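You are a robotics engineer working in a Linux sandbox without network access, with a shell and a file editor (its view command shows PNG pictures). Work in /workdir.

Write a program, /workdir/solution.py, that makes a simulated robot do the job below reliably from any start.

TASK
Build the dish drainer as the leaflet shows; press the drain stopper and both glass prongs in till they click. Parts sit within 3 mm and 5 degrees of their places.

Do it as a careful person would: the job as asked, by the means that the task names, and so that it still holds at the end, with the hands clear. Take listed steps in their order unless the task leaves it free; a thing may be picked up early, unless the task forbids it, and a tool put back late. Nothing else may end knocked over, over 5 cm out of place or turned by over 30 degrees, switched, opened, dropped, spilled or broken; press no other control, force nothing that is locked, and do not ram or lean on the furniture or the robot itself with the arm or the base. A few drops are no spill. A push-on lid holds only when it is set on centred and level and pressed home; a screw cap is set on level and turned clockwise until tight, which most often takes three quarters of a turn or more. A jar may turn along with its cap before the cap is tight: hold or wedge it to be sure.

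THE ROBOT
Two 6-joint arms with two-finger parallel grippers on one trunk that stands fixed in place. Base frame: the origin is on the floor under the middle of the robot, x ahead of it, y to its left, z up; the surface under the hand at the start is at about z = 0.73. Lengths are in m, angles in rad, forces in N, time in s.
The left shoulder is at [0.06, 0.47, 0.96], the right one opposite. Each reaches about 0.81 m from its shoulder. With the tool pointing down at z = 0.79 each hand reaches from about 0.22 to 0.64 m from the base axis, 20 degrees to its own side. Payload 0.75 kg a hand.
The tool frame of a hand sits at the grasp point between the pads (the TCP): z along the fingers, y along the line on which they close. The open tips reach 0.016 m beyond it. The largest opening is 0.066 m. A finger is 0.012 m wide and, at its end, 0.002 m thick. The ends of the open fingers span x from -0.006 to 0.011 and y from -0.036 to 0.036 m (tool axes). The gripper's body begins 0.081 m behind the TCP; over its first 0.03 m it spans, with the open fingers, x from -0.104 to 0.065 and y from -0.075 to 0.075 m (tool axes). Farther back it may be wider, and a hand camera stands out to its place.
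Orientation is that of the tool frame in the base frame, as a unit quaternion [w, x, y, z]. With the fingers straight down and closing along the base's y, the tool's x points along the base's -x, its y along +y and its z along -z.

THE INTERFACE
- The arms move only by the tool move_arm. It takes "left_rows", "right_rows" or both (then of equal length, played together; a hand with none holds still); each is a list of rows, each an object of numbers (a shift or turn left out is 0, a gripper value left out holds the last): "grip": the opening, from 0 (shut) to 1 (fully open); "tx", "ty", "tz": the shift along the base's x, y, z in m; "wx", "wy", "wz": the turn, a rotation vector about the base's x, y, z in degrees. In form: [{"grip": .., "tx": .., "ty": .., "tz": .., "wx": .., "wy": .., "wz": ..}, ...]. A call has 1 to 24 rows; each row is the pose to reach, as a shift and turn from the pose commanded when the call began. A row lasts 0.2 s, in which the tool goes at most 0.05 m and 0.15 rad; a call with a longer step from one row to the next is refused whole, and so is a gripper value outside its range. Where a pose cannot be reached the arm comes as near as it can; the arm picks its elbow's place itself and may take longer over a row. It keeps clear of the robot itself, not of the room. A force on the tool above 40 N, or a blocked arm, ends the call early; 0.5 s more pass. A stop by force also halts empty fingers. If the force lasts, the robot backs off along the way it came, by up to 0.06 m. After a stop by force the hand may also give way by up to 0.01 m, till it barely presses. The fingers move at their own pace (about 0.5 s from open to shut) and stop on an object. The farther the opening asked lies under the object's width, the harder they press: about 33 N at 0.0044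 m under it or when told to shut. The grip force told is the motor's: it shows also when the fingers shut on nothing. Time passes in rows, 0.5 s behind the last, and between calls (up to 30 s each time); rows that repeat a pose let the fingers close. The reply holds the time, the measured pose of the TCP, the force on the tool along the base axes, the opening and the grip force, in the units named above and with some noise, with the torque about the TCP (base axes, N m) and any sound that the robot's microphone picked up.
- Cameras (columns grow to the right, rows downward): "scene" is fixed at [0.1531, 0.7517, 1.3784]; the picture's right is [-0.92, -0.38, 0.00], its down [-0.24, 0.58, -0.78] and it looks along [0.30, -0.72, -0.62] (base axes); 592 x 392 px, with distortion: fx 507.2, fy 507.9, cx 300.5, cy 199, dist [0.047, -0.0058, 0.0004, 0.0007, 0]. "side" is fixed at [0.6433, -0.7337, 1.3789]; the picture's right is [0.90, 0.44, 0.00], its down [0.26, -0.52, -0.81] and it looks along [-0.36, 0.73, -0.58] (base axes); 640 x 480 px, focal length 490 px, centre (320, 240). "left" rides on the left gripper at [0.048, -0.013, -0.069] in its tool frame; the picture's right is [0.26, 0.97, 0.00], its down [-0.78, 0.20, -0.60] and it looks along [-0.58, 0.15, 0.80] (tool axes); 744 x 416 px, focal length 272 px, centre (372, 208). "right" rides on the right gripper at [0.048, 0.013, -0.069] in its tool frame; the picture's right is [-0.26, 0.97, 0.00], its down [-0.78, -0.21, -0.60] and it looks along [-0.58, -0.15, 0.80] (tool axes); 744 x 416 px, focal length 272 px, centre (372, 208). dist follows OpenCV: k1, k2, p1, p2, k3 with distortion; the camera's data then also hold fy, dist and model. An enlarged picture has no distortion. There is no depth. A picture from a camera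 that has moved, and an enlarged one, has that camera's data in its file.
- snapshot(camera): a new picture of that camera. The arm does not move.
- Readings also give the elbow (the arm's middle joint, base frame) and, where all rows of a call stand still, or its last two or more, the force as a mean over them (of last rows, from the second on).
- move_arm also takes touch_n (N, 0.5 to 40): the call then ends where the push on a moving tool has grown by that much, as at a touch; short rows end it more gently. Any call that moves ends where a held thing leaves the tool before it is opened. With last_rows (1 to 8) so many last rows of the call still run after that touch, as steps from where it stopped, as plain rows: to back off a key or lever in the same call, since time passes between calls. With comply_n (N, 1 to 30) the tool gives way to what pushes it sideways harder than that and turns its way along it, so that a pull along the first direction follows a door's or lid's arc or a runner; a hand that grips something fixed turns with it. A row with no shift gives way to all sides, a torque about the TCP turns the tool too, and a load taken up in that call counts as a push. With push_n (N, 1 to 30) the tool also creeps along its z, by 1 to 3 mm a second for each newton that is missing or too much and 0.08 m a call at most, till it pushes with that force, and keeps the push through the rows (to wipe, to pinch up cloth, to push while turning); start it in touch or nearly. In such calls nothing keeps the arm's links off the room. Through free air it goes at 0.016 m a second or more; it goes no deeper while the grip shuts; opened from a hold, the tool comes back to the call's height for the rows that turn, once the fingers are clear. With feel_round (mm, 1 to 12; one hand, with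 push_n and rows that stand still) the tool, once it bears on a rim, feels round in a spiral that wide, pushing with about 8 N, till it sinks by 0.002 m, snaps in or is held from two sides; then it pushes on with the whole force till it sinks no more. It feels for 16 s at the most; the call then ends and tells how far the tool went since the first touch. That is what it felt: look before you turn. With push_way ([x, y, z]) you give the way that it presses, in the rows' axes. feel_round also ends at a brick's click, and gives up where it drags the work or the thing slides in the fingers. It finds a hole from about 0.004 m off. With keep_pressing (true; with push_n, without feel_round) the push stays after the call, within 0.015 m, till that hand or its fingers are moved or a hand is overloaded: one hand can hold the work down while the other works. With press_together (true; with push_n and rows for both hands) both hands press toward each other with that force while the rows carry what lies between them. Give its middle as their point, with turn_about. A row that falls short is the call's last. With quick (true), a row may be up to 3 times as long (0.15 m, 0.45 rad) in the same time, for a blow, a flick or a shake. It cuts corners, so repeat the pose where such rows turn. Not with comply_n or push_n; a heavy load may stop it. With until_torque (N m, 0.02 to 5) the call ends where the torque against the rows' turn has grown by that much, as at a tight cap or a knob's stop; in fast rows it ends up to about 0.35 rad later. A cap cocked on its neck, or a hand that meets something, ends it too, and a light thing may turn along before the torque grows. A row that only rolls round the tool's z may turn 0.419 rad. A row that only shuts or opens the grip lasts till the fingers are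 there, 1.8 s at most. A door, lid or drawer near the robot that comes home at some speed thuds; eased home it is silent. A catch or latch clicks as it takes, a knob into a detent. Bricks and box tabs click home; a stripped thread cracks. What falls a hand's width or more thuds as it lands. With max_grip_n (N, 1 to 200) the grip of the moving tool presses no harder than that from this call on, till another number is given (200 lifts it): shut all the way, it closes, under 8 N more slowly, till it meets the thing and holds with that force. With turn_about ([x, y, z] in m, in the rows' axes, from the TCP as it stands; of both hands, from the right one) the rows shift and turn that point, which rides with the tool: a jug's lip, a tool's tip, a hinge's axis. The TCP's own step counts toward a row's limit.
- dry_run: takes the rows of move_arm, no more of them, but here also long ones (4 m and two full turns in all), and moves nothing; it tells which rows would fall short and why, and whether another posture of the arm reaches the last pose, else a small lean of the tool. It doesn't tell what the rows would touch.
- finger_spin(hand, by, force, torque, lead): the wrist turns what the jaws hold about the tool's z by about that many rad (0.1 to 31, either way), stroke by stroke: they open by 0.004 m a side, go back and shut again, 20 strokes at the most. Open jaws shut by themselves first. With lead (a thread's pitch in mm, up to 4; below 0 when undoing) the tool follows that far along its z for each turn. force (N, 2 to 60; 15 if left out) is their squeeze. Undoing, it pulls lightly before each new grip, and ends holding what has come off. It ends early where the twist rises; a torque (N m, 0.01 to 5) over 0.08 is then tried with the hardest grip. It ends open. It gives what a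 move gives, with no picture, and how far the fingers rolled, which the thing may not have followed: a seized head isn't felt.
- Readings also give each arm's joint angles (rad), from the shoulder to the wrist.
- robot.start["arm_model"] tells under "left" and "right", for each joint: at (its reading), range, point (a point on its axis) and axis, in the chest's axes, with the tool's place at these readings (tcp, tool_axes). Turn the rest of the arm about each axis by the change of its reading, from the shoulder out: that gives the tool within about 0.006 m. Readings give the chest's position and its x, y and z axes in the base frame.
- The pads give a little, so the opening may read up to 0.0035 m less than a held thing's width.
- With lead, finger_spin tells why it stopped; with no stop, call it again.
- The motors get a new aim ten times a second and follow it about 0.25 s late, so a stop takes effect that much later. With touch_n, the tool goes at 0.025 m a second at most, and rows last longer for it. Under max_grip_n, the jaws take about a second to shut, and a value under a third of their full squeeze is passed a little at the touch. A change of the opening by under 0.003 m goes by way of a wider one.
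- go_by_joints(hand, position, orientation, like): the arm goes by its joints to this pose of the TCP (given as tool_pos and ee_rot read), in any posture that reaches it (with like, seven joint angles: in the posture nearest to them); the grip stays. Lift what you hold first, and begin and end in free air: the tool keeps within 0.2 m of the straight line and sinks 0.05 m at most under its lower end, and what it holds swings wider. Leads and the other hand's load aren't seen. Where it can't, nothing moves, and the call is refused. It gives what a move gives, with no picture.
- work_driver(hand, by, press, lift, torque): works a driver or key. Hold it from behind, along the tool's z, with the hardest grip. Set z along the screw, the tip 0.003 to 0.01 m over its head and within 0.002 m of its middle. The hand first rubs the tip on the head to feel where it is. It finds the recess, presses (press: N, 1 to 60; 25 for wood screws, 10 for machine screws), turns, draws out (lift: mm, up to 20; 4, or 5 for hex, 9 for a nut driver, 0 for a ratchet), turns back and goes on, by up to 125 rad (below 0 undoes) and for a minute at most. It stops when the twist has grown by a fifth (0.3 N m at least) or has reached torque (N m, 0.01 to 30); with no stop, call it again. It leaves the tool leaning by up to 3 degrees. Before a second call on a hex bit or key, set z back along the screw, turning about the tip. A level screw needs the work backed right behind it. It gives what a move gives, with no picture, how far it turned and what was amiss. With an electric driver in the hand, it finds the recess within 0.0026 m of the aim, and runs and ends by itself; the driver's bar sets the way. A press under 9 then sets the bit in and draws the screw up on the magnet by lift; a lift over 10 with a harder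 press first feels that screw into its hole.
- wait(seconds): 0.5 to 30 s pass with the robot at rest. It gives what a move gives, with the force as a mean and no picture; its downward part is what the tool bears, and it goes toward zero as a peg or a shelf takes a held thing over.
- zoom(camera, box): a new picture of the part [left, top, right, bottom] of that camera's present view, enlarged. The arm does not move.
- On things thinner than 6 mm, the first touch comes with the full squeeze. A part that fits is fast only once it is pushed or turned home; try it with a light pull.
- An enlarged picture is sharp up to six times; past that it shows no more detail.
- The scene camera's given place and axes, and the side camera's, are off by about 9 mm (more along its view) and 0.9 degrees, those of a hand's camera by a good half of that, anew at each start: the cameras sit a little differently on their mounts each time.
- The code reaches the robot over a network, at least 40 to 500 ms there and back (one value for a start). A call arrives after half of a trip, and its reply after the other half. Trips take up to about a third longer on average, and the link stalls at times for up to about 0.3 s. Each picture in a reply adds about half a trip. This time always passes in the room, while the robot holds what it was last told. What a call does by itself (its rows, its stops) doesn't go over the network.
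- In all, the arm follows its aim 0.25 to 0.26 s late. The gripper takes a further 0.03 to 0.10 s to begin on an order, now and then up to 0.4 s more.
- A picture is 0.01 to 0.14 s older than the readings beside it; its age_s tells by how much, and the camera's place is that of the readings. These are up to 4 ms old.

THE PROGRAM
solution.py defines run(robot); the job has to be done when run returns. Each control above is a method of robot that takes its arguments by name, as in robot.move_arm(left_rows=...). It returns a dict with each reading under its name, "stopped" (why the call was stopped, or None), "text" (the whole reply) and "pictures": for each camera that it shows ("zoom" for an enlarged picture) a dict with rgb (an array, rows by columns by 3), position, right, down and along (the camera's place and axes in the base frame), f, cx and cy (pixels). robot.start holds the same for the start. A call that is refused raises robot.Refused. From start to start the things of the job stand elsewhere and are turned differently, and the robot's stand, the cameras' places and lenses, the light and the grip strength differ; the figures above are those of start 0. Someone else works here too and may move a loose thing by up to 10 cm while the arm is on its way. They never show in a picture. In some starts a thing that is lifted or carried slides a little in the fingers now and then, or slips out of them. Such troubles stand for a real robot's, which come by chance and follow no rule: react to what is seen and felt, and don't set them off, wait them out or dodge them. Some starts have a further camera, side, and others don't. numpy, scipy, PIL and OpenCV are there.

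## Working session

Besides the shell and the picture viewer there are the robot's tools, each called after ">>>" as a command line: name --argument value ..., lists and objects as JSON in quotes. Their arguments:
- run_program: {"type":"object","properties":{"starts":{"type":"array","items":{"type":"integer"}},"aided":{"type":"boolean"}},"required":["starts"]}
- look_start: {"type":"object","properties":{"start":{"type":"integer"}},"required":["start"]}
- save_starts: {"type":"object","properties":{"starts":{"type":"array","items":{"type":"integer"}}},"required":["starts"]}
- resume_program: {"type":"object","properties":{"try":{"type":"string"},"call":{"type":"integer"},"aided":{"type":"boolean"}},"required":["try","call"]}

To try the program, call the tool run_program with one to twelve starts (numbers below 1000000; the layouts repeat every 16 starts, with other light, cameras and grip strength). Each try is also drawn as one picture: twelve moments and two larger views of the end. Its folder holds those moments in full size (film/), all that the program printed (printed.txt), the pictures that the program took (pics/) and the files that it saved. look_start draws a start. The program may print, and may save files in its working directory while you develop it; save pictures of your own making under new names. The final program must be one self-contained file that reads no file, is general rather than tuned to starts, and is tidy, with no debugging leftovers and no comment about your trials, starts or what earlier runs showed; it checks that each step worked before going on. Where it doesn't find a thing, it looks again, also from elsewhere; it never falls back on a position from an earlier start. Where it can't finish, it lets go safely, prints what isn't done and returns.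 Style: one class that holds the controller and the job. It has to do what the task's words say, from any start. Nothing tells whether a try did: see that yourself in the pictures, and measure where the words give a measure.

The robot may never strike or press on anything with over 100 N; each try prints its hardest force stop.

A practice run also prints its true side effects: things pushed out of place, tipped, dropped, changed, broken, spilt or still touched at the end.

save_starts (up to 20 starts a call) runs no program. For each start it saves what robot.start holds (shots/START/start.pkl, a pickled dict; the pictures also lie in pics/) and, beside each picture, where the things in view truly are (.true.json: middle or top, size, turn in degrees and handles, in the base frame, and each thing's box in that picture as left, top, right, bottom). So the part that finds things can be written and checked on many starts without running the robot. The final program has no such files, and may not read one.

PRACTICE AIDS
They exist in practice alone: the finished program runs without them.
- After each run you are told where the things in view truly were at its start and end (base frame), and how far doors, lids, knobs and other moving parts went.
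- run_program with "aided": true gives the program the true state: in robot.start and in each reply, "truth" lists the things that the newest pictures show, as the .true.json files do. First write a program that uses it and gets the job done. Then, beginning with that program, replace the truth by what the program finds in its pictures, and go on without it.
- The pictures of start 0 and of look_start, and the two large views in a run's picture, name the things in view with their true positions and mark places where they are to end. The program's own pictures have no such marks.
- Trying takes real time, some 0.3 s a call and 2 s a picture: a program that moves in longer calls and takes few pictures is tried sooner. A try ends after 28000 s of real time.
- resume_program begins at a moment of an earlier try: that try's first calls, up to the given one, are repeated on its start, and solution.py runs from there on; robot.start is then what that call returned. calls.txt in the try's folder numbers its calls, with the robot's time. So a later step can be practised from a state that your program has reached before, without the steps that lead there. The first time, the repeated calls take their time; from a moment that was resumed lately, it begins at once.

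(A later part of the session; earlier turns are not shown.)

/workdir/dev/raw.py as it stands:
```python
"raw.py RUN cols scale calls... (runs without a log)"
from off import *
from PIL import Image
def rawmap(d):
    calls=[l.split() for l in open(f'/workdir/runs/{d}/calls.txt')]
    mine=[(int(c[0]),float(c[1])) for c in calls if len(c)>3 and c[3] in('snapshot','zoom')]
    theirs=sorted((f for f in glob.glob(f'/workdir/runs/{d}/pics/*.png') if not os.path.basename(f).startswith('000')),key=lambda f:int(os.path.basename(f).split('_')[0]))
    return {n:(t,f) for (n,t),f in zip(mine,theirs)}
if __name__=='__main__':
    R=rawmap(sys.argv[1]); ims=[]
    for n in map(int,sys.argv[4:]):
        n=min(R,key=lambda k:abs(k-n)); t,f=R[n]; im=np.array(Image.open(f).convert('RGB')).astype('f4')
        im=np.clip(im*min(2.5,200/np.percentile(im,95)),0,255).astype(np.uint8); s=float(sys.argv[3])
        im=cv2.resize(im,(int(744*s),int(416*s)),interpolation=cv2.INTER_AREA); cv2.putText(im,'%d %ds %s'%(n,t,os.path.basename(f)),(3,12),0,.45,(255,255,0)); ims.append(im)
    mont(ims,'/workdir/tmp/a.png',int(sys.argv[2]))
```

>>> run_program --starts '[0,1,2,3,4,5,7,8,10,11,12,15]' --aided true

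```text
start 0: the program ran to its end; ended at 1751 s after 1109 calls; force stops 0; side effects: none; picture: runs/039_start0/film.png
truly, at the start (base frame, m): drainer base middle [0.494, -0.008, 0.742], turned -89.0 degrees; drainer rail middle [0.273, 0.077, 0.741], turned -92.0 degrees; drainer rail middle [0.328, -0.156, 0.741], turned -76.0 degrees; plate hoop middle [0.434, 0.403, 0.789], turned -82.0 degrees; plate hoop middle [0.439, 0.365, 0.789], turned -82.0 degrees; plate hoop middle [0.444, 0.327, 0.789], turned -82.0 degrees; plate hoop middle [0.449, 0.29, 0.789], turned -82.0 degrees; plate hoop middle [0.454, 0.252, 0.789], turned -82.0 degrees; cutlery cup middle [0.439, -0.251, 0.775], turned -87.0 degrees; cup divider middle [0.412, -0.374, 0.792], turned -81.0 degrees; glass prong middle [0.618, -0.279, 0.793], turned 99.0 degrees; glass prong middle [0.626, -0.331, 0.793], turned 99.0 degrees; drain stopper middle [0.308, -0.292, 0.743], turned -37.0 degrees; hoop holder middle [0.444, 0.327, 0.752], turned -82.0 degrees; divider rack middle [0.412, -0.374, 0.75], turned -81.0 degrees; prong holder middle [0.622, -0.305, 0.74], turned -81.0 degrees
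truly, at the end (base frame, m): drainer base middle [0.452, 0.03, 0.742], turned -90.0 degrees; drainer rail middle [0.397, 0.076, 0.749], turned -90.0 degrees; drainer rail middle [0.507, 0.077, 0.749], turned -90.0 degrees; plate hoop middle [0.451, 0.141, 0.789], turned -89.0 degrees; plate hoop middle [0.451, 0.076, 0.789], turned 90.0 degrees; plate hoop middle [0.451, 0.044, 0.789], turned 90.0 degrees; plate hoop middle [0.451, 0.013, 0.789], turned 90.0 degrees; plate hoop middle [0.452, 0.109, 0.789], turned -90.0 degrees; cutlery cup middle [0.495, -0.083, 0.783], turned -90.0 degrees; cup divider middle [0.494, -0.084, 0.794], turned -90.0 degrees; glass prong middle [0.417, -0.104, 0.797], turned 150.0 degrees; glass prong middle [0.418, -0.054, 0.797], turned 151.0 degrees; drain stopper middle [0.378, -0.079, 0.754], turned -91.0 degrees; divider rack middle [0.414, -0.374, 0.75], turned -80.0 degrees; hoop holder middle [0.443, 0.327, 0.752], turned -81.0 degrees; prong holder middle [0.619, -0.305, 0.74], turned -82.0 degrees
Setback: the rail is not where it was
Setback: test drop
Setback: test drop
Setback: the hoop is out of its seat
Setback: the hoop is not where it was

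start 1: the program ran to its end; ended at 1606 s after 1186 calls; force stops 0; side effects: none; picture: runs/039_start1/film.png
truly, at the start (base frame, m): drainer base middle [0.544, 0.037, 0.742], turned -87.0 degrees; drainer rail middle [0.353, 0.18, 0.741], turned -98.0 degrees; drainer rail middle [0.368, -0.046, 0.741], turned -107.0 degrees; plate hoop middle [0.604, 0.45, 0.789], turned -84.0 degrees; plate hoop middle [0.608, 0.412, 0.789], turned -84.0 degrees; plate hoop middle [0.612, 0.374, 0.789], turned -84.0 degrees; plate hoop middle [0.615, 0.337, 0.789], turned -84.0 degrees; plate hoop middle [0.619, 0.299, 0.789], turned -84.0 degrees; cutlery cup middle [0.502, -0.194, 0.775], turned 3.0 degrees; cup divider middle [0.418, -0.216, 0.792], turned -75.0 degrees; glass prong middle [0.619, -0.219, 0.793], turned 89.0 degrees; glass prong middle [0.618, -0.271, 0.793], turned 89.0 degrees; drain stopper middle [0.357, -0.304, 0.743], turned -127.0 degrees; divider rack middle [0.418, -0.216, 0.75], turned -75.0 degrees; hoop holder middle [0.612, 0.374, 0.752], turned -84.0 degrees
truly, at the end (base frame, m): drainer base middle [0.436, 0.004, 0.742], turned -86.0 degrees; drainer rail middle [0.379, 0.046, 0.749], turned -86.0 degrees; drainer rail middle [0.488, 0.055, 0.749], turned -86.0 degrees; plate hoop middle [0.43, 0.114, 0.789], turned -86.0 degrees; plate hoop middle [0.434, 0.051, 0.789], turned -86.0 degrees; plate hoop middle [0.438, -0.013, 0.789], turned -85.0 degrees; plate hoop middle [0.431, 0.082, 0.789], turned 94.0 degrees; plate hoop middle [0.435, 0.018, 0.789], turned -86.0 degrees; cutlery cup middle [0.487, -0.104, 0.783], turned -86.0 degrees; cup divider middle [0.488, -0.105, 0.794], turned -86.0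 degrees; glass prong middle [0.408, -0.083, 0.797], turned 123.0 degrees; glass prong middle [0.411, -0.132, 0.797], turned 123.0 degrees; drain stopper middle [0.37, -0.11, 0.754], turned -13.0 degrees; divider rack middle [0.417, -0.218, 0.75], turned -75.0 degrees; hoop holder middle [0.606, 0.377, 0.752], turned -83.0 degrees; prong holder middle [0.618, -0.245, 0.74], turned -91.0 degrees
Setback: test drop
Setback: test drop
Setback: the hoop is out of its seat
Setback: the hoop is out of its seat
Setback: the hoop is out of its seat

start 2: the program ran to its end; ended at 3204 s after 1960 calls; force stops 0; side effects: none; picture: runs/039_start2/film.png
truly, at the start (base frame, m): drainer base middle [0.539, -0.027, 0.742], turned -91.0 degrees; drainer rail middle [0.377, 0.106, 0.741], turned -102.0 degrees; drainer rail middle [0.399, -0.14, 0.741], turned -88.0 degrees; plate hoop middle [0.502, 0.349, 0.789], turned -63.0 degrees; plate hoop middle [0.519, 0.315, 0.789], turned -63.0 degrees; plate hoop middle [0.537, 0.281, 0.789], turned -63.0 degrees; plate hoop middle [0.554, 0.248, 0.789], turned -63.0 degrees; plate hoop middle [0.571, 0.214, 0.789], turned -63.0 degrees; cutlery cup middle [0.405, -0.325, 0.775], turned 10.0 degrees; cup divider middle [0.506, -0.375, 0.792], turned -97.0 degrees; glass prong middle [0.579, -0.29, 0.793], turned 112.0 degrees; glass prong middle [0.598, -0.339, 0.793], turned 112.0 degrees; drain stopper middle [0.448, -0.231, 0.743], turned -65.0 degrees; hoop holder middle [0.537, 0.281, 0.752], turned -63.0 degrees; divider rack middle [0.506, -0.375, 0.75], turned -97.0 degrees; prong holder middle [0.588, -0.315, 0.74], turned -68.0 degrees
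truly, at the end (base frame, m): drainer base middle [0.435, -0.033, 0.742], turned -93.0 degrees; drainer rail middle [0.383, 0.016, 0.749], turned -93.0 degrees; drainer rail middle [0.492, 0.011, 0.749], turned 87.0 degrees; plate hoop middle [0.438, 0.046, 0.789], turned 88.0 degrees; plate hoop middle [0.441, 0.077, 0.789], turned -92.0 degrees; plate hoop middle [0.437, -0.019, 0.789], turned 88.0 degrees; plate hoop middle [0.434, -0.051, 0.789], turned 88.0 degrees; plate hoop middle [0.437, 0.014, 0.789], turned -92.0 degrees; cutlery cup middle [0.474, -0.148, 0.783], turned -92.0 degrees; cup divider middle [0.473, -0.148, 0.794], turned 88.0 degrees; glass prong middle [0.395, -0.166, 0.797], turned 117.0 degrees; glass prong middle [0.397, -0.116, 0.797], turned 117.0 degrees; drain stopper middle [0.356, -0.139, 0.754], turned -61.0 degrees; divider rack middle [0.502, -0.375, 0.75], turned -97.0 degrees; hoop holder middle [0.535, 0.277, 0.752], turned -60.0 degrees; prong holder middle [0.588, -0.315, 0.74], turned -70.0 degrees
Setback: the hoop slipped out of the fingers
Setback: the hoop slipped out of the fingers
Setback: test drop
Setback: the hoop is not where it was
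Setback: the hoop is not seen in the hand
Setback: the hoop is not where it was
Setback: test drop

start 3: the program ran to its end; ended at 1190 s after 761 calls; force stops 0; side effects: none; picture: runs/039_start3/film.png
truly, at the start (base frame, m): drainer base middle [0.546, 0.113, 0.742], turned -90.0 degrees; drainer rail middle [0.342, 0.202, 0.741], turned -79.0 degrees; drainer rail middle [0.384, -0.064, 0.741], turned -91.0 degrees; plate hoop middle [0.504, 0.502, 0.789], turned -80.0 degrees; plate hoop middle [0.511, 0.465, 0.789], turned -80.0 degrees; plate hoop middle [0.517, 0.427, 0.789], turned -80.0 degrees; plate hoop middle [0.524, 0.39, 0.789], turned -80.0 degrees; plate hoop middle [0.531, 0.352, 0.789], turned -80.0 degrees; cutlery cup middle [0.476, -0.144, 0.775], turned -93.0 degrees; cup divider middle [0.606, -0.297, 0.792], turned -65.0 degrees; glass prong middle [0.582, -0.097, 0.793], turned 86.0 degrees; glass prong middle [0.579, -0.149, 0.793], turned 86.0 degrees; drain stopper middle [0.356, 0.068, 0.743], turned -63.0 degrees; hoop holder middle [0.517, 0.427, 0.752], turned -80.0 degrees; prong holder middle [0.58, -0.123, 0.74], turned -94.0 degrees
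truly, at the end (base frame, m): drainer base middle [0.45, 0.103, 0.742], turned -90.0 degrees; drainer rail middle [0.395, 0.149, 0.749], turned -90.0 degrees; drainer rail middle [0.505, 0.151, 0.749], turned -90.0 degrees; plate hoop middle [0.449, 0.214, 0.789], turned -89.0 degrees; plate hoop middle [0.45, 0.182, 0.789], turned -89.0 degrees; plate hoop middle [0.451, 0.15, 0.789], turned -89.0 degrees; plate hoop middle [0.45, 0.118, 0.789], turned -89.0 degrees; plate hoop middle [0.45, 0.086, 0.789], turned -90.0 degrees; cutlery cup middle [0.495, -0.008, 0.783], turned -90.0 degrees; cup divider middle [0.496, -0.008, 0.794], turned 90.0 degrees; glass prong middle [0.417, -0.031, 0.797], turned -171.0 degrees; glass prong middle [0.416, 0.019, 0.797], turned 120.0 degrees; drain stopper middle [0.377, -0.007, 0.754], turned -64.0 degrees; hoop holder middle [0.511, 0.428, 0.752], turned -80.0 degrees; divider rack middle [0.603, -0.298, 0.75], turned -65.0 degrees
Setback: the fingers missed the stopper
Setback: the hoop slipped out of the fingers
Setback: test drop
Setback: test drop

start 4: the program ran to its end; ended at 1523 s after 1042 calls; force stops 0; side effects: none; picture: runs/039_start4/film.png
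truly, at the start (base frame, m): drainer base middle [0.536, 0.055, 0.742], turned -85.0 degrees; drainer rail middle [0.37, 0.336, 0.741], turned -70.0 degrees; drainer rail middle [0.359, -0.008, 0.741], turned -80.0 degrees; plate hoop middle [0.567, 0.433, 0.789], turned -86.0 degrees; plate hoop middle [0.57, 0.395, 0.789], turned -86.0 degrees; plate hoop middle [0.572, 0.357, 0.789], turned -86.0 degrees; plate hoop middle [0.574, 0.319, 0.789], turned -86.0 degrees; plate hoop middle [0.577, 0.281, 0.789], turned -86.0 degrees; cutlery cup middle [0.482, -0.206, 0.775], turned -108.0 degrees; cup divider middle [0.369, -0.18, 0.792], turned -80.0 degrees; glass prong middle [0.599, -0.208, 0.793], turned 87.0 degrees; glass prong middle [0.596, -0.26, 0.793], turned 87.0 degrees; drain stopper middle [0.705, -0.34, 0.743], turned -32.0 degrees; divider rack middle [0.369, -0.18, 0.75], turned -80.0 degrees; hoop holder middle [0.572, 0.357, 0.752], turned -86.0 degrees; prong holder middle [0.598, -0.234, 0.74], turned -93.0 degrees
truly, at the end (base frame, m): drainer base middle [0.452, 0.043, 0.742], turned -82.0 degrees; drainer rail middle [0.5, 0.097, 0.749], turned 98.0 degrees; drainer rail middle [0.391, 0.081, 0.749], turned -82.0 degrees; plate hoop middle [0.437, 0.152, 0.789], turned -82.0 degrees; plate hoop middle [0.441, 0.121, 0.789], turned -82.0 degrees; plate hoop middle [0.454, 0.026, 0.789], turned -82.0 degrees; plate hoop middle [0.451, 0.057, 0.789], turned -81.0 degrees; plate hoop middle [0.446, 0.089, 0.789], turned 98.0 degrees; cutlery cup middle [0.509, -0.063, 0.783], turned -83.0 degrees; cup divider middle [0.509, -0.063, 0.794], turned 98.0 degrees; glass prong middle [0.429, -0.045, 0.797], turned 98.0 degrees; glass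 prong middle [0.436, -0.095, 0.797], turned 98.0 degrees; drain stopper middle [0.393, -0.075, 0.754], turned -48.0 degrees; hoop holder middle [0.568, 0.358, 0.752], turned -86.0 degrees; divider rack middle [0.366, -0.18, 0.75], turned -80.0 degrees; prong holder middle [0.596, -0.234, 0.74], turned -93.0 degrees
Setback: test drop
Setback: test drop

start 5: the program ran to its end; ended at 1259 s after 818 calls; force stops 0; side effects: none; picture: runs/039_start5/film.png
truly, at the start (base frame, m): drainer base middle [0.458, -0.071, 0.742], turned -88.0 degrees; drainer rail middle [0.271, 0.098, 0.741], turned 116.0 degrees; drainer rail middle [0.271, -0.167, 0.741], turned -109.0 degrees; plate hoop middle [0.495, 0.345, 0.789], turned -71.0 degrees; plate hoop middle [0.507, 0.309, 0.789], turned -71.0 degrees; plate hoop middle [0.52, 0.273, 0.789], turned -71.0 degrees; plate hoop middle [0.532, 0.237, 0.789], turned -71.0 degrees; plate hoop middle [0.545, 0.201, 0.789], turned -71.0 degrees; cutlery cup middle [0.294, -0.419, 0.775], turned -78.0 degrees; cup divider middle [0.285, -0.318, 0.792], turned -96.0 degrees; glass prong middle [0.549, -0.337, 0.793], turned 62.0 degrees; glass prong middle [0.524, -0.383, 0.793], turned 62.0 degrees; drain stopper middle [0.412, -0.439, 0.743], turned -85.0 degrees; divider rack middle [0.285, -0.318, 0.75], turned -96.0 degrees; hoop holder middle [0.52, 0.273, 0.752], turned -71.0 degrees; prong holder middle [0.537, -0.36, 0.74], turned -118.0 degrees
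truly, at the end (base frame, m): drainer base middle [0.379, 0.01, 0.742], turned -96.0 degrees; drainer rail middle [0.438, 0.051, 0.749], turned 84.0 degrees; drainer rail middle [0.329, 0.061, 0.749], turned -96.0 degrees; plate hoop middle [0.389, 0.12, 0.789], turned -95.0 degrees; plate hoop middle [0.386, 0.088, 0.789], turned -95.0 degrees; plate hoop middle [0.383, 0.056, 0.789], turned -95.0 degrees; plate hoop middle [0.38, 0.025, 0.789], turned -95.0 degrees; plate hoop middle [0.377, -0.007, 0.789], turned 85.0 degrees; cutlery cup middle [0.411, -0.107, 0.783], turned -96.0 degrees; cup divider middle [0.411, -0.106, 0.794], turned 84.0 degrees; glass prong middle [0.332, -0.12, 0.797], turned 115.0 degrees; glass prong middle [0.337, -0.071, 0.797], turned 114.0 degrees; drain stopper middle [0.295, -0.092, 0.754], turned -35.0 degrees; divider rack middle [0.284, -0.318, 0.75], turned -95.0 degrees; prong holder middle [0.535, -0.362, 0.74], turned -119.0 degrees; hoop holder middle [0.52, 0.277, 0.752], turned -71.0 degrees
Setback: test drop
Setback: test drop
Setback: the divider cannot be got at
Setback: the divider cannot be got at
Setback: the divider cannot be got at
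Setback: the divider cannot be got at
Setback: the divider cannot be got at
Setback: the divider cannot be got at
Setback: the divider cannot be got at

start 7: the program ran to its end; ended at 911 s after 673 calls; force stops 0; side effects: none; picture: runs/039_start7/film.png
truly, at the start (base frame, m): drainer base middle [0.471, -0.08, 0.742], turned -93.0 degrees; drainer rail middle [0.364, 0.214, 0.741], turned 108.0 degrees; drainer rail middle [0.287, 0.059, 0.741], turned -89.0 degrees; plate hoop middle [0.538, 0.351, 0.789], turned -98.0 degrees; plate hoop middle [0.533, 0.313, 0.789], turned -98.0 degrees; plate hoop middle [0.527, 0.276, 0.789], turned -98.0 degrees; plate hoop middle [0.522, 0.238, 0.789], turned -98.0 degrees; plate hoop middle [0.516, 0.2, 0.789], turned -98.0 degrees; cutlery cup middle [0.299, -0.235, 0.775], turned -175.0 degrees; cup divider middle [0.48, -0.449, 0.792], turned -65.0 degrees; glass prong middle [0.566, -0.293, 0.793], turned 95.0 degrees; glass prong middle [0.571, -0.345, 0.793], turned 95.0 degrees; drain stopper middle [0.321, -0.124, 0.743], turned -153.0 degrees; hoop holder middle [0.527, 0.276, 0.752], turned -98.0 degrees; prong holder middle [0.568, -0.319, 0.74], turned -85.0 degrees
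truly, at the end (base frame, m): drainer base middle [0.379, 0.002, 0.742], turned -90.0 degrees; drainer rail middle [0.324, 0.049, 0.749], turned -90.0 degrees; drainer rail middle [0.434, 0.049, 0.749], turned -90.0 degrees; plate hoop middle [0.379, -0.015, 0.789], turned -90.0 degrees; plate hoop middle [0.379, 0.113, 0.789], turned -90.0 degrees; plate hoop middle [0.378, 0.081, 0.789], turned -90.0 degrees; plate hoop middle [0.378, 0.017, 0.789], turned -90.0 degrees; plate hoop middle [0.378, 0.05, 0.789], turned -89.0 degrees; cutlery cup middle [0.422, -0.111, 0.783], turned 90.0 degrees; cup divider middle [0.422, -0.111, 0.794], turned 90.0 degrees; glass prong middle [0.345, -0.132, 0.797], turned 150.0 degrees; glass prong middle [0.345, -0.082, 0.797], turned 151.0 degrees; drain stopper middle [0.305, -0.107, 0.754], turned -145.0 degrees; divider rack middle [0.479, -0.449, 0.75], turned -65.0 degrees; hoop holder middle [0.52, 0.279, 0.752], turned -98.0 degrees; prong holder middle [0.569, -0.319, 0.74], turned -86.0 degrees
Setback: test drop
Setback: test drop

start 8: the program ran to its end; ended at 1529 s after 918 calls; force stops 0; side effects: none; picture: runs/039_start8/film.png
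truly, at the start (base frame, m): drainer base middle [0.468, -0.022, 0.742], turned -89.0 degrees; drainer rail middle [0.299, 0.111, 0.741], turned -80.0 degrees; drainer rail middle [0.328, -0.118, 0.741], turned -90.0 degrees; plate hoop middle [0.499, 0.406, 0.789], turned -96.0 degrees; plate hoop middle [0.495, 0.369, 0.789], turned -96.0 degrees; plate hoop middle [0.491, 0.331, 0.789], turned -96.0 degrees; plate hoop middle [0.487, 0.293, 0.789], turned -96.0 degrees; plate hoop middle [0.484, 0.255, 0.789], turned -96.0 degrees; cutlery cup middle [0.338, -0.343, 0.775], turned -115.0 degrees; cup divider middle [0.435, -0.386, 0.792], turned -97.0 degrees; glass prong middle [0.568, -0.276, 0.793], turned 91.0 degrees; glass prong middle [0.568, -0.328, 0.793], turned 91.0 degrees; drain stopper middle [0.283, -0.251, 0.743], turned -162.0 degrees; hoop holder middle [0.491, 0.331, 0.752], turned -96.0 degrees; divider rack middle [0.435, -0.386, 0.75], turned -97.0 degrees; prong holder middle [0.568, -0.302, 0.74], turned -89.0 degrees
truly, at the end (base frame, m): drainer base middle [0.378, 0.044, 0.742], turned -98.0 degrees; drainer rail middle [0.33, 0.098, 0.749], turned -98.0 degrees; drainer rail middle [0.439, 0.084, 0.749], turned -98.0 degrees; plate hoop middle [0.39, 0.122, 0.789], turned -97.0 degrees; plate hoop middle [0.384, 0.091, 0.789], turned -98.0 degrees; plate hoop middle [0.394, 0.154, 0.789], turned 83.0 degrees; plate hoop middle [0.381, 0.059, 0.789], turned -98.0 degrees; plate hoop middle [0.377, 0.028, 0.789], turned -98.0 degrees; cutlery cup middle [0.406, -0.073, 0.783], turned -98.0 degrees; cup divider middle [0.406, -0.073, 0.794], turned 83.0 degrees; glass prong middle [0.333, -0.034, 0.797], turned 112.0 degrees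; glass prong middle [0.327, -0.084, 0.797], turned 142.0 degrees; drain stopper middle [0.29, -0.054, 0.754], turned -176.0 degrees; divider rack middle [0.435, -0.385, 0.75], turned -97.0 degrees; hoop holder middle [0.488, 0.329, 0.752], turned -95.0 degrees; prong holder middle [0.568, -0.302, 0.74], turned -89.0 degrees
Setback: test drop
Setback: test drop

start 10: the program ran to its end; ended at 1096 s after 688 calls; force stops 0; side effects: none; picture: runs/039_start10/film.png
truly, at the start (base frame, m): drainer base middle [0.571, 0.01, 0.742], turned -89.0 degrees; drainer rail middle [0.419, 0.261, 0.741], turned -96.0 degrees; drainer rail middle [0.386, -0.091, 0.741], turned -91.0 degrees; plate hoop middle [0.604, 0.447, 0.789], turned -118.0 degrees; plate hoop middle [0.586, 0.413, 0.789], turned -118.0 degrees; plate hoop middle [0.568, 0.38, 0.789], turned -118.0 degrees; plate hoop middle [0.55, 0.346, 0.789], turned -118.0 degrees; plate hoop middle [0.532, 0.313, 0.789], turned -118.0 degrees; cutlery cup middle [0.438, -0.345, 0.775], turned 45.0 degrees; cup divider middle [0.549, -0.297, 0.792], turned -73.0 degrees; glass prong middle [0.709, -0.201, 0.793], turned 91.0 degrees; glass prong middle [0.71, -0.253, 0.793], turned 91.0 degrees; drain stopper middle [0.48, -0.244, 0.743], turned 84.0 degrees; hoop holder middle [0.568, 0.38, 0.752], turned -118.0 degrees; divider rack middle [0.549, -0.297, 0.75], turned -73.0 degrees
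truly, at the end (base frame, m): drainer base middle [0.475, 0.074, 0.742], turned -90.0 degrees; drainer rail middle [0.42, 0.121, 0.749], turned 91.0 degrees; drainer rail middle [0.53, 0.122, 0.749], turned -89.0 degrees; plate hoop middle [0.476, 0.057, 0.789], turned 91.0 degrees; plate hoop middle [0.475, 0.089, 0.789], turned -89.0 degrees; plate hoop middle [0.474, 0.153, 0.789], turned -89.0 degrees; plate hoop middle [0.474, 0.185, 0.789], turned -89.0 degrees; plate hoop middle [0.474, 0.121, 0.789], turned -89.0 degrees; cutlery cup middle [0.519, -0.036, 0.783], turned -89.0 degrees; cup divider middle [0.519, -0.036, 0.794], turned 90.0 degrees; glass prong middle [0.442, -0.06, 0.797], turned -149.0 degrees; glass prong middle [0.442, -0.01, 0.797], turned 149.0 degrees; drain stopper middle [0.402, -0.035, 0.754], turned -4.0 degrees; hoop holder middle [0.567, 0.38, 0.752], turned -118.0 degrees; divider rack middle [0.549, -0.298, 0.75], turned -72.0 degrees
Setback: test drop
Setback: test drop
Setback: the cup has shifted

start 11: the program ran to its end; ended at 1817 s after 1023 calls; force stops 0; side effects: none; picture: runs/039_start11/film.png
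truly, at the start (base frame, m): drainer base middle [0.552, 0.047, 0.742], turned -86.0 degrees; drainer rail middle [0.365, 0.237, 0.741], turned 68.0 degrees; drainer rail middle [0.337, -0.167, 0.741], turned 90.0 degrees; plate hoop middle [0.553, 0.441, 0.789], turned -100.0 degrees; plate hoop middle [0.546, 0.404, 0.789], turned -100.0 degrees; plate hoop middle [0.54, 0.366, 0.789], turned -100.0 degrees; plate hoop middle [0.533, 0.329, 0.789], turned -100.0 degrees; plate hoop middle [0.527, 0.291, 0.789], turned -100.0 degrees; cutlery cup middle [0.424, -0.212, 0.775], turned 20.0 degrees; cup divider middle [0.509, -0.293, 0.792], turned -98.0 degrees; glass prong middle [0.591, -0.193, 0.793], turned 93.0 degrees; glass prong middle [0.593, -0.245, 0.793], turned 93.0 degrees; drain stopper middle [0.529, -0.378, 0.743], turned -3.0 degrees; divider rack middle [0.509, -0.293, 0.75], turned -98.0 degrees; prong holder middle [0.592, -0.219, 0.74], turned -87.0 degrees; hoop holder middle [0.54, 0.366, 0.752], turned -100.0 degrees
truly, at the end (base frame, m): drainer base middle [0.448, 0.028, 0.742], turned -84.0 degrees; drainer rail middle [0.388, 0.068, 0.749], turned 96.0 degrees; drainer rail middle [0.498, 0.081, 0.749], turned 96.0 degrees; plate hoop middle [0.443, 0.075, 0.789], turned -84.0 degrees; plate hoop middle [0.437, 0.139, 0.789], turned -83.0 degrees; plate hoop middle [0.446, 0.043, 0.789], turned -83.0 degrees; plate hoop middle [0.439, 0.107, 0.789], turned 97.0 degrees; plate hoop middle [0.449, 0.011, 0.789], turned -83.0 degrees; cutlery cup middle [0.504, -0.079, 0.783], turned -84.0 degrees; cup divider middle [0.504, -0.078, 0.794], turned 96.0 degrees; glass prong middle [0.424, -0.059, 0.797], turned 96.0 degrees;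 glass prong middle [0.43, -0.109, 0.797], turned 23.0 degrees; drain stopper middle [0.387, -0.088, 0.754], turned -20.0 degrees; hoop holder middle [0.535, 0.368, 0.752], turned -99.0 degrees; divider rack middle [0.508, -0.293, 0.75], turned -97.0 degrees; prong holder middle [0.591, -0.219, 0.74], turned -87.0 degrees
Setback: test drop
Setback: the hoop is not where it was
Setback: the hoop is not where it was
Setback: the hoop is not where it was
Setback: test drop

start 12: the program ran to its end; ended at 1110 s after 701 calls; force stops 0; side effects: none; picture: runs/039_start12/film.png
truly, at the start (base frame, m): drainer base middle [0.474, -0.095, 0.742], turned -92.0 degrees; drainer rail middle [0.303, 0.167, 0.741], turned -103.0 degrees; drainer rail middle [0.325, -0.089, 0.741], turned -86.0 degrees; plate hoop middle [0.495, 0.3, 0.789], turned -112.0 degrees; plate hoop middle [0.481, 0.265, 0.789], turned -112.0 degrees; plate hoop middle [0.466, 0.23, 0.789], turned -112.0 degrees; plate hoop middle [0.452, 0.194, 0.789], turned -112.0 degrees; plate hoop middle [0.437, 0.159, 0.789], turned -112.0 degrees; cutlery cup middle [0.431, -0.313, 0.775], turned -94.0 degrees; cup divider middle [0.448, -0.404, 0.792], turned -55.0 degrees; glass prong middle [0.565, -0.309, 0.793], turned 90.0 degrees; glass prong middle [0.564, -0.361, 0.793], turned 90.0 degrees; drain stopper middle [0.371, -0.372, 0.743], turned 85.0 degrees; hoop holder middle [0.466, 0.23, 0.752], turned -112.0 degrees; divider rack middle [0.448, -0.404, 0.75], turned -55.0 degrees; prong holder middle [0.564, -0.335, 0.74], turned -90.0 degrees
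truly, at the end (base frame, m): drainer base middle [0.38, -0.065, 0.742], turned -94.0 degrees; drainer rail middle [0.328, -0.015, 0.749], turned 86.0 degrees; drainer rail middle [0.438, -0.022, 0.749], turned 86.0 degrees; plate hoop middle [0.379, -0.082, 0.789], turned -93.0 degrees; plate hoop middle [0.383, -0.018, 0.789], turned -93.0 degrees; plate hoop middle [0.385, 0.014, 0.789], turned -94.0 degrees; plate hoop middle [0.388, 0.046, 0.789], turned -93.0 degrees; plate hoop middle [0.381, -0.05, 0.789], turned -93.0 degrees; cutlery cup middle [0.416, -0.18, 0.783], turned -94.0 degrees; cup divider middle [0.416, -0.181, 0.794], turned 86.0 degrees; glass prong middle [0.34, -0.147, 0.797], turned 116.0 degrees; glass prong middle [0.337, -0.197, 0.797], turned 146.0 degrees; drain stopper middle [0.299, -0.169, 0.754], turned 75.0 degrees; divider rack middle [0.449, -0.403, 0.75], turned -55.0 degrees; prong holder middle [0.565, -0.335, 0.74], turned -90.0 degrees; hoop holder middle [0.466, 0.23, 0.752], turned -112.0 degrees
Setback: test drop
Setback: test drop

start 15: the program ran to its end; ended at 949 s after 649 calls; force stops 0; side effects: none; picture: runs/039_start15/film.png
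truly, at the start (base frame, m): drainer base middle [0.452, 0.084, 0.742], turned -92.0 degrees; drainer rail middle [0.224, 0.268, 0.741], turned 86.0 degrees; drainer rail middle [0.213, -0.151, 0.741], turned 89.0 degrees; plate hoop middle [0.335, 0.473, 0.789], turned -77.0 degrees; plate hoop middle [0.343, 0.436, 0.789], turned -77.0 degrees; plate hoop middle [0.352, 0.398, 0.789], turned -77.0 degrees; plate hoop middle [0.36, 0.361, 0.789], turned -77.0 degrees; plate hoop middle [0.368, 0.324, 0.789], turned -77.0 degrees; cutlery cup middle [0.3, -0.148, 0.775], turned -62.0 degrees; cup divider middle [0.436, -0.257, 0.792], turned -57.0 degrees; glass prong middle [0.542, -0.173, 0.793], turned 86.0 degrees; glass prong middle [0.538, -0.225, 0.793], turned 86.0 degrees; drain stopper middle [0.409, -0.18, 0.743], turned 121.0 degrees; hoop holder middle [0.352, 0.398, 0.752], turned -77.0 degrees; divider rack middle [0.436, -0.257, 0.75], turned -57.0 degrees; prong holder middle [0.54, -0.199, 0.74], turned -94.0 degrees
truly, at the end (base frame, m): drainer base middle [0.453, 0.084, 0.742], turned -92.0 degrees; drainer rail middle [0.399, 0.133, 0.749], turned -92.0 degrees; drainer rail middle [0.509, 0.129, 0.749], turned 88.0 degrees; plate hoop middle [0.457, 0.195, 0.789], turned -92.0 degrees; plate hoop middle [0.456, 0.163, 0.789], turned -92.0 degrees; plate hoop middle [0.455, 0.131, 0.789], turned -92.0 degrees; plate hoop middle [0.453, 0.099, 0.789], turned -92.0 degrees; plate hoop middle [0.451, 0.067, 0.789], turned 88.0 degrees; cutlery cup middle [0.492, -0.029, 0.783], turned 88.0 degrees; cup divider middle [0.492, -0.029, 0.794], turned -92.0 degrees; glass prong middle [0.415, 0.001, 0.797], turned -114.0 degrees; glass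 prong middle [0.413, -0.049, 0.797], turned 117.0 degrees; drain stopper middle [0.374, -0.022, 0.754], turned 96.0 degrees; hoop holder middle [0.352, 0.398, 0.752], turned -78.0 degrees; divider rack middle [0.437, -0.257, 0.75], turned -56.0 degrees; prong holder middle [0.537, -0.201, 0.74], turned -93.0 degrees
Setback: the rail is not where it was
Setback: test drop
Setback: test drop
```

```bash
cd /workdir; for s in 0 1 2 5 11 4 8 3; do echo "== $s"; grep "TESTDROP\|FAILED\|TAKEOUT\|UNSEEN\|reach\|FINISHED\|REVIEW" runs/039_start$s/log.txt | grep -v "test drop" | cut -c1-110; done
```

```text
== 0
109 169s FAILED the rail is not where it was
366 535s TESTDROP hoop [0.449 0.049 0.878] on base [-9 2 149]
456 696s TESTDROP cup [0.441 -0.099 0.878] on base [140 34 148]
628 934s REVIEW
634 946s UNSEEN hoop hof:0.04/156 hof:0.07/202 hoh:0.13/206
640 958s UNSEEN hoop hof:0.02/167 hof:0.07/195 hoh:0.16/205
640 958s FAILED the hoop is out of its seat
653 989s TAKEOUT [18 0 8] hoop
727 1122s TAKEOUT [-78 0 8] hoop
777 1199s TAKEOUT [-46 0 8] hoop
835 1310s FAILED the hoop is not where it was
1076 1688s REVIEW
1100 1728s REVIEW
1109 1751s FINISHED real 2539 cpu 197
== 1
339 439s TESTDROP hoop [0.455 0.098 0.889] on base [-36 12 160]
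494 646s TESTDROP divider [0.475 -0.138 0.908] on base [199 17 178]
675 878s REVIEW
682 892s UNSEEN hoop hof:0.15/203 hof:0.06/176 hoh:0.10/203
688 903s UNSEEN hoop hof:0.06/183 hof:0.08/172 hoh:0.06/201
688 903s FAILED the hoop is out of its seat
743 978s REVIEW
749 987s UNSEEN hoop hof:0.06/181 hof:0.10/146 hoh:0.13/133
755 996s UNSEEN hoop hof:0.14/203 hof:0.12/190 hoh:0.12/177
755 996s FAILED the hoop is out of its seat
812 1071s REVIEW
818 1079s UNSEEN hoop hof:0.12/198 hof:0.15/196 hoh:0.09/204
824 1089s UNSEEN hoop hof:0.12/197 hof:0.06/197 hoh:0.13/179
824 1089s FAILED the hoop is out of its seat
836 1113s TAKEOUT [-78 0 8] hoop
888 1180s TAKEOUT [-14 0 8] hoop
1133 1519s REVIEW
1155 1550s REVIEW
1178 1588s REVIEW
1186 1606s FINISHED real 2459 cpu 207
== 2
185 306s FAILED the hoop slipped out of the fingers
386 606s FAILED the hoop slipped out of the fingers
411 664s TESTDROP hoop [0.495 0.130 0.941] on base [-154 52 212]
425 687s TAKEOUT [-110 0 8] hoop
477 774s TAKEOUT [-78 0 8] hoop
556 918s FAILED the hoop is not where it was
596 994s FAILED the hoop is not seen in the hand
682 1120s FAILED the hoop is not where it was
709 1181s TAKEOUT [-110 0 8] hoop
778 1281s TAKEOUT [-78 0 8] hoop
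1090 1788s TESTDROP divider [0.488 -0.204 0.882] on base [114 47 153]
1106 1824s TAKEOUT [18 0 8] divider
1181 1955s TAKEOUT [-14 0 8] divider
1309 2140s TAKEOUT [-46 0 8] divider
1481 2430s   !! None None [('left hand out of reach, approached as far as the arm can', 'row 20 (row 20: joint
1830 2960s REVIEW
1855 3010s REVIEW
1881 3060s REVIEW
1904 3100s REVIEW
1927 3139s REVIEW
1951 3183s REVIEW
1960 3204s FINISHED real 4907 cpu 305
== 5
358 472s TESTDROP hoop [0.418 0.035 0.884] on base [-25 37 154]
490 676s TESTDROP divider [0.387 -0.174 0.895] on base [185 26 164]
504 700s TAKEOUT [18 0 8] divider
559 779s FAILED the divider cannot be got at
571 811s FAILED the divider cannot be got at
582 840s FAILED the divider cannot be got at
593 872s FAILED the divider cannot be got at
604 903s FAILED the divider cannot be got at
615 934s FAILED the divider cannot be got at
627 969s FAILED the divider cannot be got at
810 1238s REVIEW
818 1258s FINISHED real 1901 cpu 193
== 11
260 434s TESTDROP hoop [0.455 0.139 0.883] on base [-65 8 154]
292 504s TAKEOUT [-78 0 8] hoop
351 610s FAILED the hoop is not where it was
433 759s FAILED the hoop is not where it was
474 848s TAKEOUT [-78 0 8] hoop
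535 972s FAILED the hoop is not where it was
858 1511s TESTDROP prong [0.462 -0.129 0.890] on base [162 2 161]
992 1754s REVIEW
1015 1796s REVIEW
1023 1817s FINISHED real 2498 cpu 205
== 4
369 508s TESTDROP hoop [0.499 0.125 0.884] on base [-58 63 153]
384 536s TAKEOUT [-46 0 8] hoop
439 619s TAKEOUT [-14 0 8] hoop
736 1069s TESTDROP divider [0.477 -0.107 0.915] on base [152 3 184]
917 1320s REVIEW
940 1357s REVIEW
962 1391s REVIEW
985 1423s REVIEW
1011 1470s REVIEW
1034 1505s REVIEW
1042 1522s FINISHED real 2291 cpu 165
== 8
261 411s TESTDROP hoop [0.438 0.164 0.883] on base [-123 57 154]
275 444s TAKEOUT [-110 0 8] hoop
607 977s TESTDROP divider [0.454 -0.235 0.887] on base [244 101 156]
794 1292s REVIEW
818 1342s REVIEW
840 1379s REVIEW
864 1426s REVIEW
887 1467s REVIEW
909 1505s REVIEW
918 1529s FINISHED real 2203 cpu 153
== 3
36 61s FAILED the fingers missed the stopper
364 538s FAILED the hoop slipped out of the fingers
388 585s TESTDROP hoop [0.500 0.218 0.885] on base [-108 56 155]
585 871s TESTDROP prong [0.466 -0.052 0.883] on base [163 17 152]
658 989s REVIEW
682 1035s REVIEW
706 1077s REVIEW
729 1119s REVIEW
752 1161s REVIEW
761 1190s FINISHED real 1763 cpu 134
```

```bash
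cd /workdir; grep "find hoop \|PICK hoop\|PLACE hoop\|TESTDROP hoop\|TAKEOUT" runs/039_start1/log.txt | awk '$1>=339 && $1<=900' | cut -c1-130; echo; grep "find hoop \|PICK hoop\|PLACE hoop\|TESTDROP hoop\|TAKEOUT" runs/039_start0/log.txt | awk '$1>=366 && $1<=660' | cut -c1-130; echo;  grep "find div\|PICK div" runs/039_start5/log.txt | awk '$1>=490' | cut -c1-130; for r in 036 039; do for d in runs/${r}_start*; do echo -n "$(grep -c REVIEW $d/log.txt) "; done; echo; done; grep "TOPS" runs/039_start8/log.txt | cut -c1-150
```

```text
339 439s TESTDROP hoop [0.455 0.098 0.889] on base [-36 12 160]
347 449s find hoop True [0.456 0.165 0.756] 3 table err [0.1 0.5 0.8] tilt 90.8/90
353 463s find hoop True [0.441 0.099 0.736] -87 base err [-0.4 -3.7 -0.6] tilt 1.4/4
353 463s PICK hoop L15/0 real 787
365 491s PLACE hoop left [-14 0 8]
396 526s PICK hoop L20/0 real 884
407 543s PLACE hoop left [18 0 8]
695 915s find hoop True [0.469 0.193 0.755] -3 table err [-0.2 1.7 1.2] tilt 90.7/90
701 928s find hoop True [0.446 0.166 0.736] -88 base err [0.1 -0.4 -0.9] tilt 1.8/3
701 928s PICK hoop L0/0 real 1473
712 947s PLACE hoop left [-46 0 8]
761 1005s find hoop True [0.468 0.194 0.756] 1 table err [0.3 1.0 1.1] tilt 91.6/90
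768 1020s find hoop True [0.448 0.137 0.737] -87 base err [0.5 1.3 0.4] tilt 0.4/0
768 1020s PICK hoop L0/0 real 1646
779 1038s PLACE hoop left [-78 0 8]
830 1099s find hoop True [0.469 0.194 0.756] 0 table err [-0.9 1.4 1.3] tilt 91.4/90
836 1113s find hoop True [0.468 0.194 0.754] 176 table err [-2.4 1.8 0.8] tilt 90.3/90
836 1113s TAKEOUT [-78 0 8] hoop
836 1113s PICK hoop L10/0 real 1785
847 1130s PLACE hoop left [-38 0 8]
883 1170s find hoop True [0.601 0.415 0.735] -83 hoop holder err [2.5 1.6 -0.9] tilt 1.3/0
888 1180s find hoop True [0.600 0.416 0.736] -83 hoop holder err [1.7 1.6 -0.7] tilt 0.4/0
888 1180s TAKEOUT [-14 0 8] hoop
888 1180s PICK hoop L5/19 real 1863
900 1203s PLACE hoop left [76 0 8]

366 535s TESTDROP hoop [0.449 0.049 0.878] on base [-9 2 149]
374 547s find hoop True [0.458 0.076 0.762] -166 table err [-0.6 0.4 1.2] tilt 91.7/90
381 563s find hoop True [0.448 0.053 0.738] -88 base err [-0.5 -1.1 0.2] tilt 0.2/1
399 604s PICK hoop L20/0 real 958
410 625s PLACE hoop left [18 0 8]
646 971s find hoop True [0.408 0.086 0.736] -91 base err [0.1 0.3 -0.5] tilt 0.9/0
653 989s find hoop True [0.422 0.075 0.762] -167 table err [0.6 0.9 2.7] tilt 92.9/90
653 989s TAKEOUT [18 0 8] hoop
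653 989s PICK hoop L10/0 real 1512

498 687s find divider True [0.377 -0.321 0.754] 112 table err [1.0 -0.6 0.2] tilt 90.0/90
504 700s find divider True [0.377 -0.321 0.754] 102 table err [0.9 0.0 0.3] tilt 89.9/90
565 797s find divider True [0.387 -0.216 0.755] 65 table err [0.6 -0.2 0.8] tilt 90.2/90
571 811s find divider True [0.377 -0.321 0.754] -42 table err [0.9 -0.2 0.3] tilt 89.9/90
576 825s find divider True [0.377 -0.321 0.755] 32 table err [0.9 -0.1 0.7] tilt 90.1/90
582 840s find divider True [0.377 -0.321 0.754] 132 table err [1.0 -0.3 0.5] tilt 89.9/90
588 860s find divider True [0.387 -0.216 0.754] -52 table err [0.9 0.0 0.5] tilt 90.1/90
593 872s find divider True [0.377 -0.321 0.754] 140 table err [0.9 -0.1 0.3] tilt 89.9/90
599 892s find divider True [0.377 -0.321 0.754] -6 table err [0.9 0.2 0.5] tilt 90.0/90
604 903s find divider True [0.377 -0.321 0.754] 136 table err [0.9 -0.0 0.3] tilt 89.9/90
610 923s find divider True [0.387 -0.216 0.754] 118 table err [0.9 0.3 0.5] tilt 90.3/90
615 934s find divider True [0.377 -0.321 0.754] 123 table err [0.9 0.0 0.4] tilt 89.8/90
621 955s find divider True [0.387 -0.216 0.754] -13 table err [0.9 0.3 0.5] tilt 90.0/90
627 969s find divider True [0.377 -0.321 0.754] 113 table err [0.9 0.1 0.2] tilt 89.8/90
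633 990s find divider True [0.377 -0.321 0.754] -160 table err [0.8 0.4 0.5] tilt 90.1/90
639 1004s find divider True [0.387 -0.216 0.754] 93 table err [0.8 0.2 0.3] tilt 90.3/90
639 1004s PICK divider R50/0 real 1577
0 1 0 1 1 1 0 1 1 2 2 0 
3 6 2 2 3 1 6 5 6 1 3 6 
801 1310s TOPS [5.0 -6.2 -4.4 5.6 5.9] [-0.5 -1.6] [0.3 0.1 0.2 0.0 -0.2]
824 1352s TOPS [4.6 -6.0 -1.0 5.2 5.3] [-0.3 -1.2] [0.2 0.6 1.2 1.0 0.7]
846 1391s TOPS [4.6 -6.3 -0.1 2.8 4.9] [-0.1 -1.7] [0.7 0.5 0.0 0.7 0.6]
871 1440s TOPS [4.8 -6.4 -0.3 -0.4 2.3] [0.1 -0.8] [0.8 0.7 0.4 0.6 1.2]
893 1479s TOPS [-4.7 1.9 -0.3 -0.3 -0.3] [-0.1 -1.5] [0.3 0.9 -0.2 0.1 0.3]
916 1518s TOPS [-0.8 -0.4 0.0 -0.0 -0.1] [-0.4 -1.3] [0.8 0.5 0.3 0.5 0.3]
```

```bash
cd /workdir; for d in runs/036_start* runs/039_start*; do grep -q "TESTDROP divider" $d/log.txt && { echo $d; grep "TESTDROP divider" $d/log.txt | cut -c1-70; awk '/TESTDROP divider/{f=1} f&&/find divider/{l=$0} f&&/PICK divider/{print l; exit}' $d/log.txt | cut -c1-110;  grep "END divider" $d/log.txt | sed 's/.*err/err/'; }; done; cd dev; python3 raw.py 039_start5 2 0.8 500 502
```

```text
runs/036_start4
490 679s TESTDROP divider [0.370 -0.174 0.935] on base [225 -108 205]
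504 706s find divider True [0.289 -0.208 0.733] 39 table err [-2.1 1.0 0.7] tilt 89.7/90
err [-0.1 -0.4 0.7] tilt 0.3/0
err [-0.4 -0.6 0.4] tilt 0.6/0
runs/036_start6
583 809s TESTDROP divider [0.407 -0.223 0.881] on base [185 85 151]
597 835s find divider True [0.405 -0.273 0.755] -131 table err [0.5 0.7 2.2] tilt 89.7/90
err [1.0 0.5 1.0] tilt 0.5/0
err [1.0 0.6 1.0] tilt 0.3/0
err [1.1 0.5 1.1] tilt 0.5/0
runs/039_start1
494 646s TESTDROP divider [0.475 -0.138 0.908] on base [199 17 178]
509 669s find divider True [0.341 -0.138 0.731] -87 table err [-0.5 -0.4 0.6] tilt 89.8/90
err [-0.4 0.4 0.8] tilt 1.2/180
err [-0.6 0.2 0.9] tilt 0.7/180
err [-0.9 0.7 1.7] tilt 0.8/180
err [-0.3 0.3 0.9] tilt 0.7/180
runs/039_start2
1090 1788s TESTDROP divider [0.488 -0.204 0.882] on base [114 47 153]
1106 1824s find divider True [0.534 -0.148 0.761] 82 table err [0.4 -0.2 0.0] tilt 89.9/90
err [1.1 -0.8 0.5] tilt 0.4/180
err [-0.9 1.0 0.9] tilt 1.5/180
err [-0.5 0.3 0.9] tilt 1.8/180
err [-1.8 0.9 1.1] tilt 2.7/180
err [-1.2 0.5 0.2] tilt 3.1/180
err [-1.4 0.8 0.8] tilt 2.7/180
err [-1.1 -0.0 0.1] tilt 2.6/180
runs/039_start4
736 1069s TESTDROP divider [0.477 -0.107 0.915] on base [152 3 184]
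751 1099s find divider True [0.380 -0.139 0.750] -88 table err [-0.8 0.8 1.2] tilt 91.5/88
err [0.3 0.2 1.4] tilt 0.6/180
err [0.6 0.4 0.9] tilt 0.3/180
err [0.1 0.4 1.1] tilt 0.5/180
err [0.1 0.9 1.1] tilt 0.3/180
err [-0.3 1.2 -0.3] tilt 0.2/180
err [-0.3 1.2 1.0] tilt 1.5/180
err [-0.8 0.7 1.2] tilt 1.7/180
runs/039_start5
490 676s TESTDROP divider [0.387 -0.174 0.895] on base [185 26 164]
639 1004s find divider True [0.387 -0.216 0.754] 93 table err [0.8 0.2 0.3] tilt 90.3/90
err [1.2 0.5 1.2] tilt 0.6/0
err [1.2 0.9 1.1] tilt 0.1/0
runs/039_start8
607 977s TESTDROP divider [0.454 -0.235 0.887] on base [244 101 156]
622 1007s find divider True [0.452 -0.234 0.733] 83 table err [0.3 -0.1 1.0] tilt 89.9/90
err [1.9 0.4 1.9] tilt 1.0/0
err [0.6 0.6 0.2] tilt 0.8/0
err [1.0 0.5 0.2] tilt 1.3/0
err [-0.1 0.7 0.7] tilt 0.5/0
err [0.1 0.3 0.6] tilt 0.7/0
err [-0.4 0.0 0.5] tilt 0.8/0
err [0.4 -0.0 -0.1] tilt 1.3/0
```

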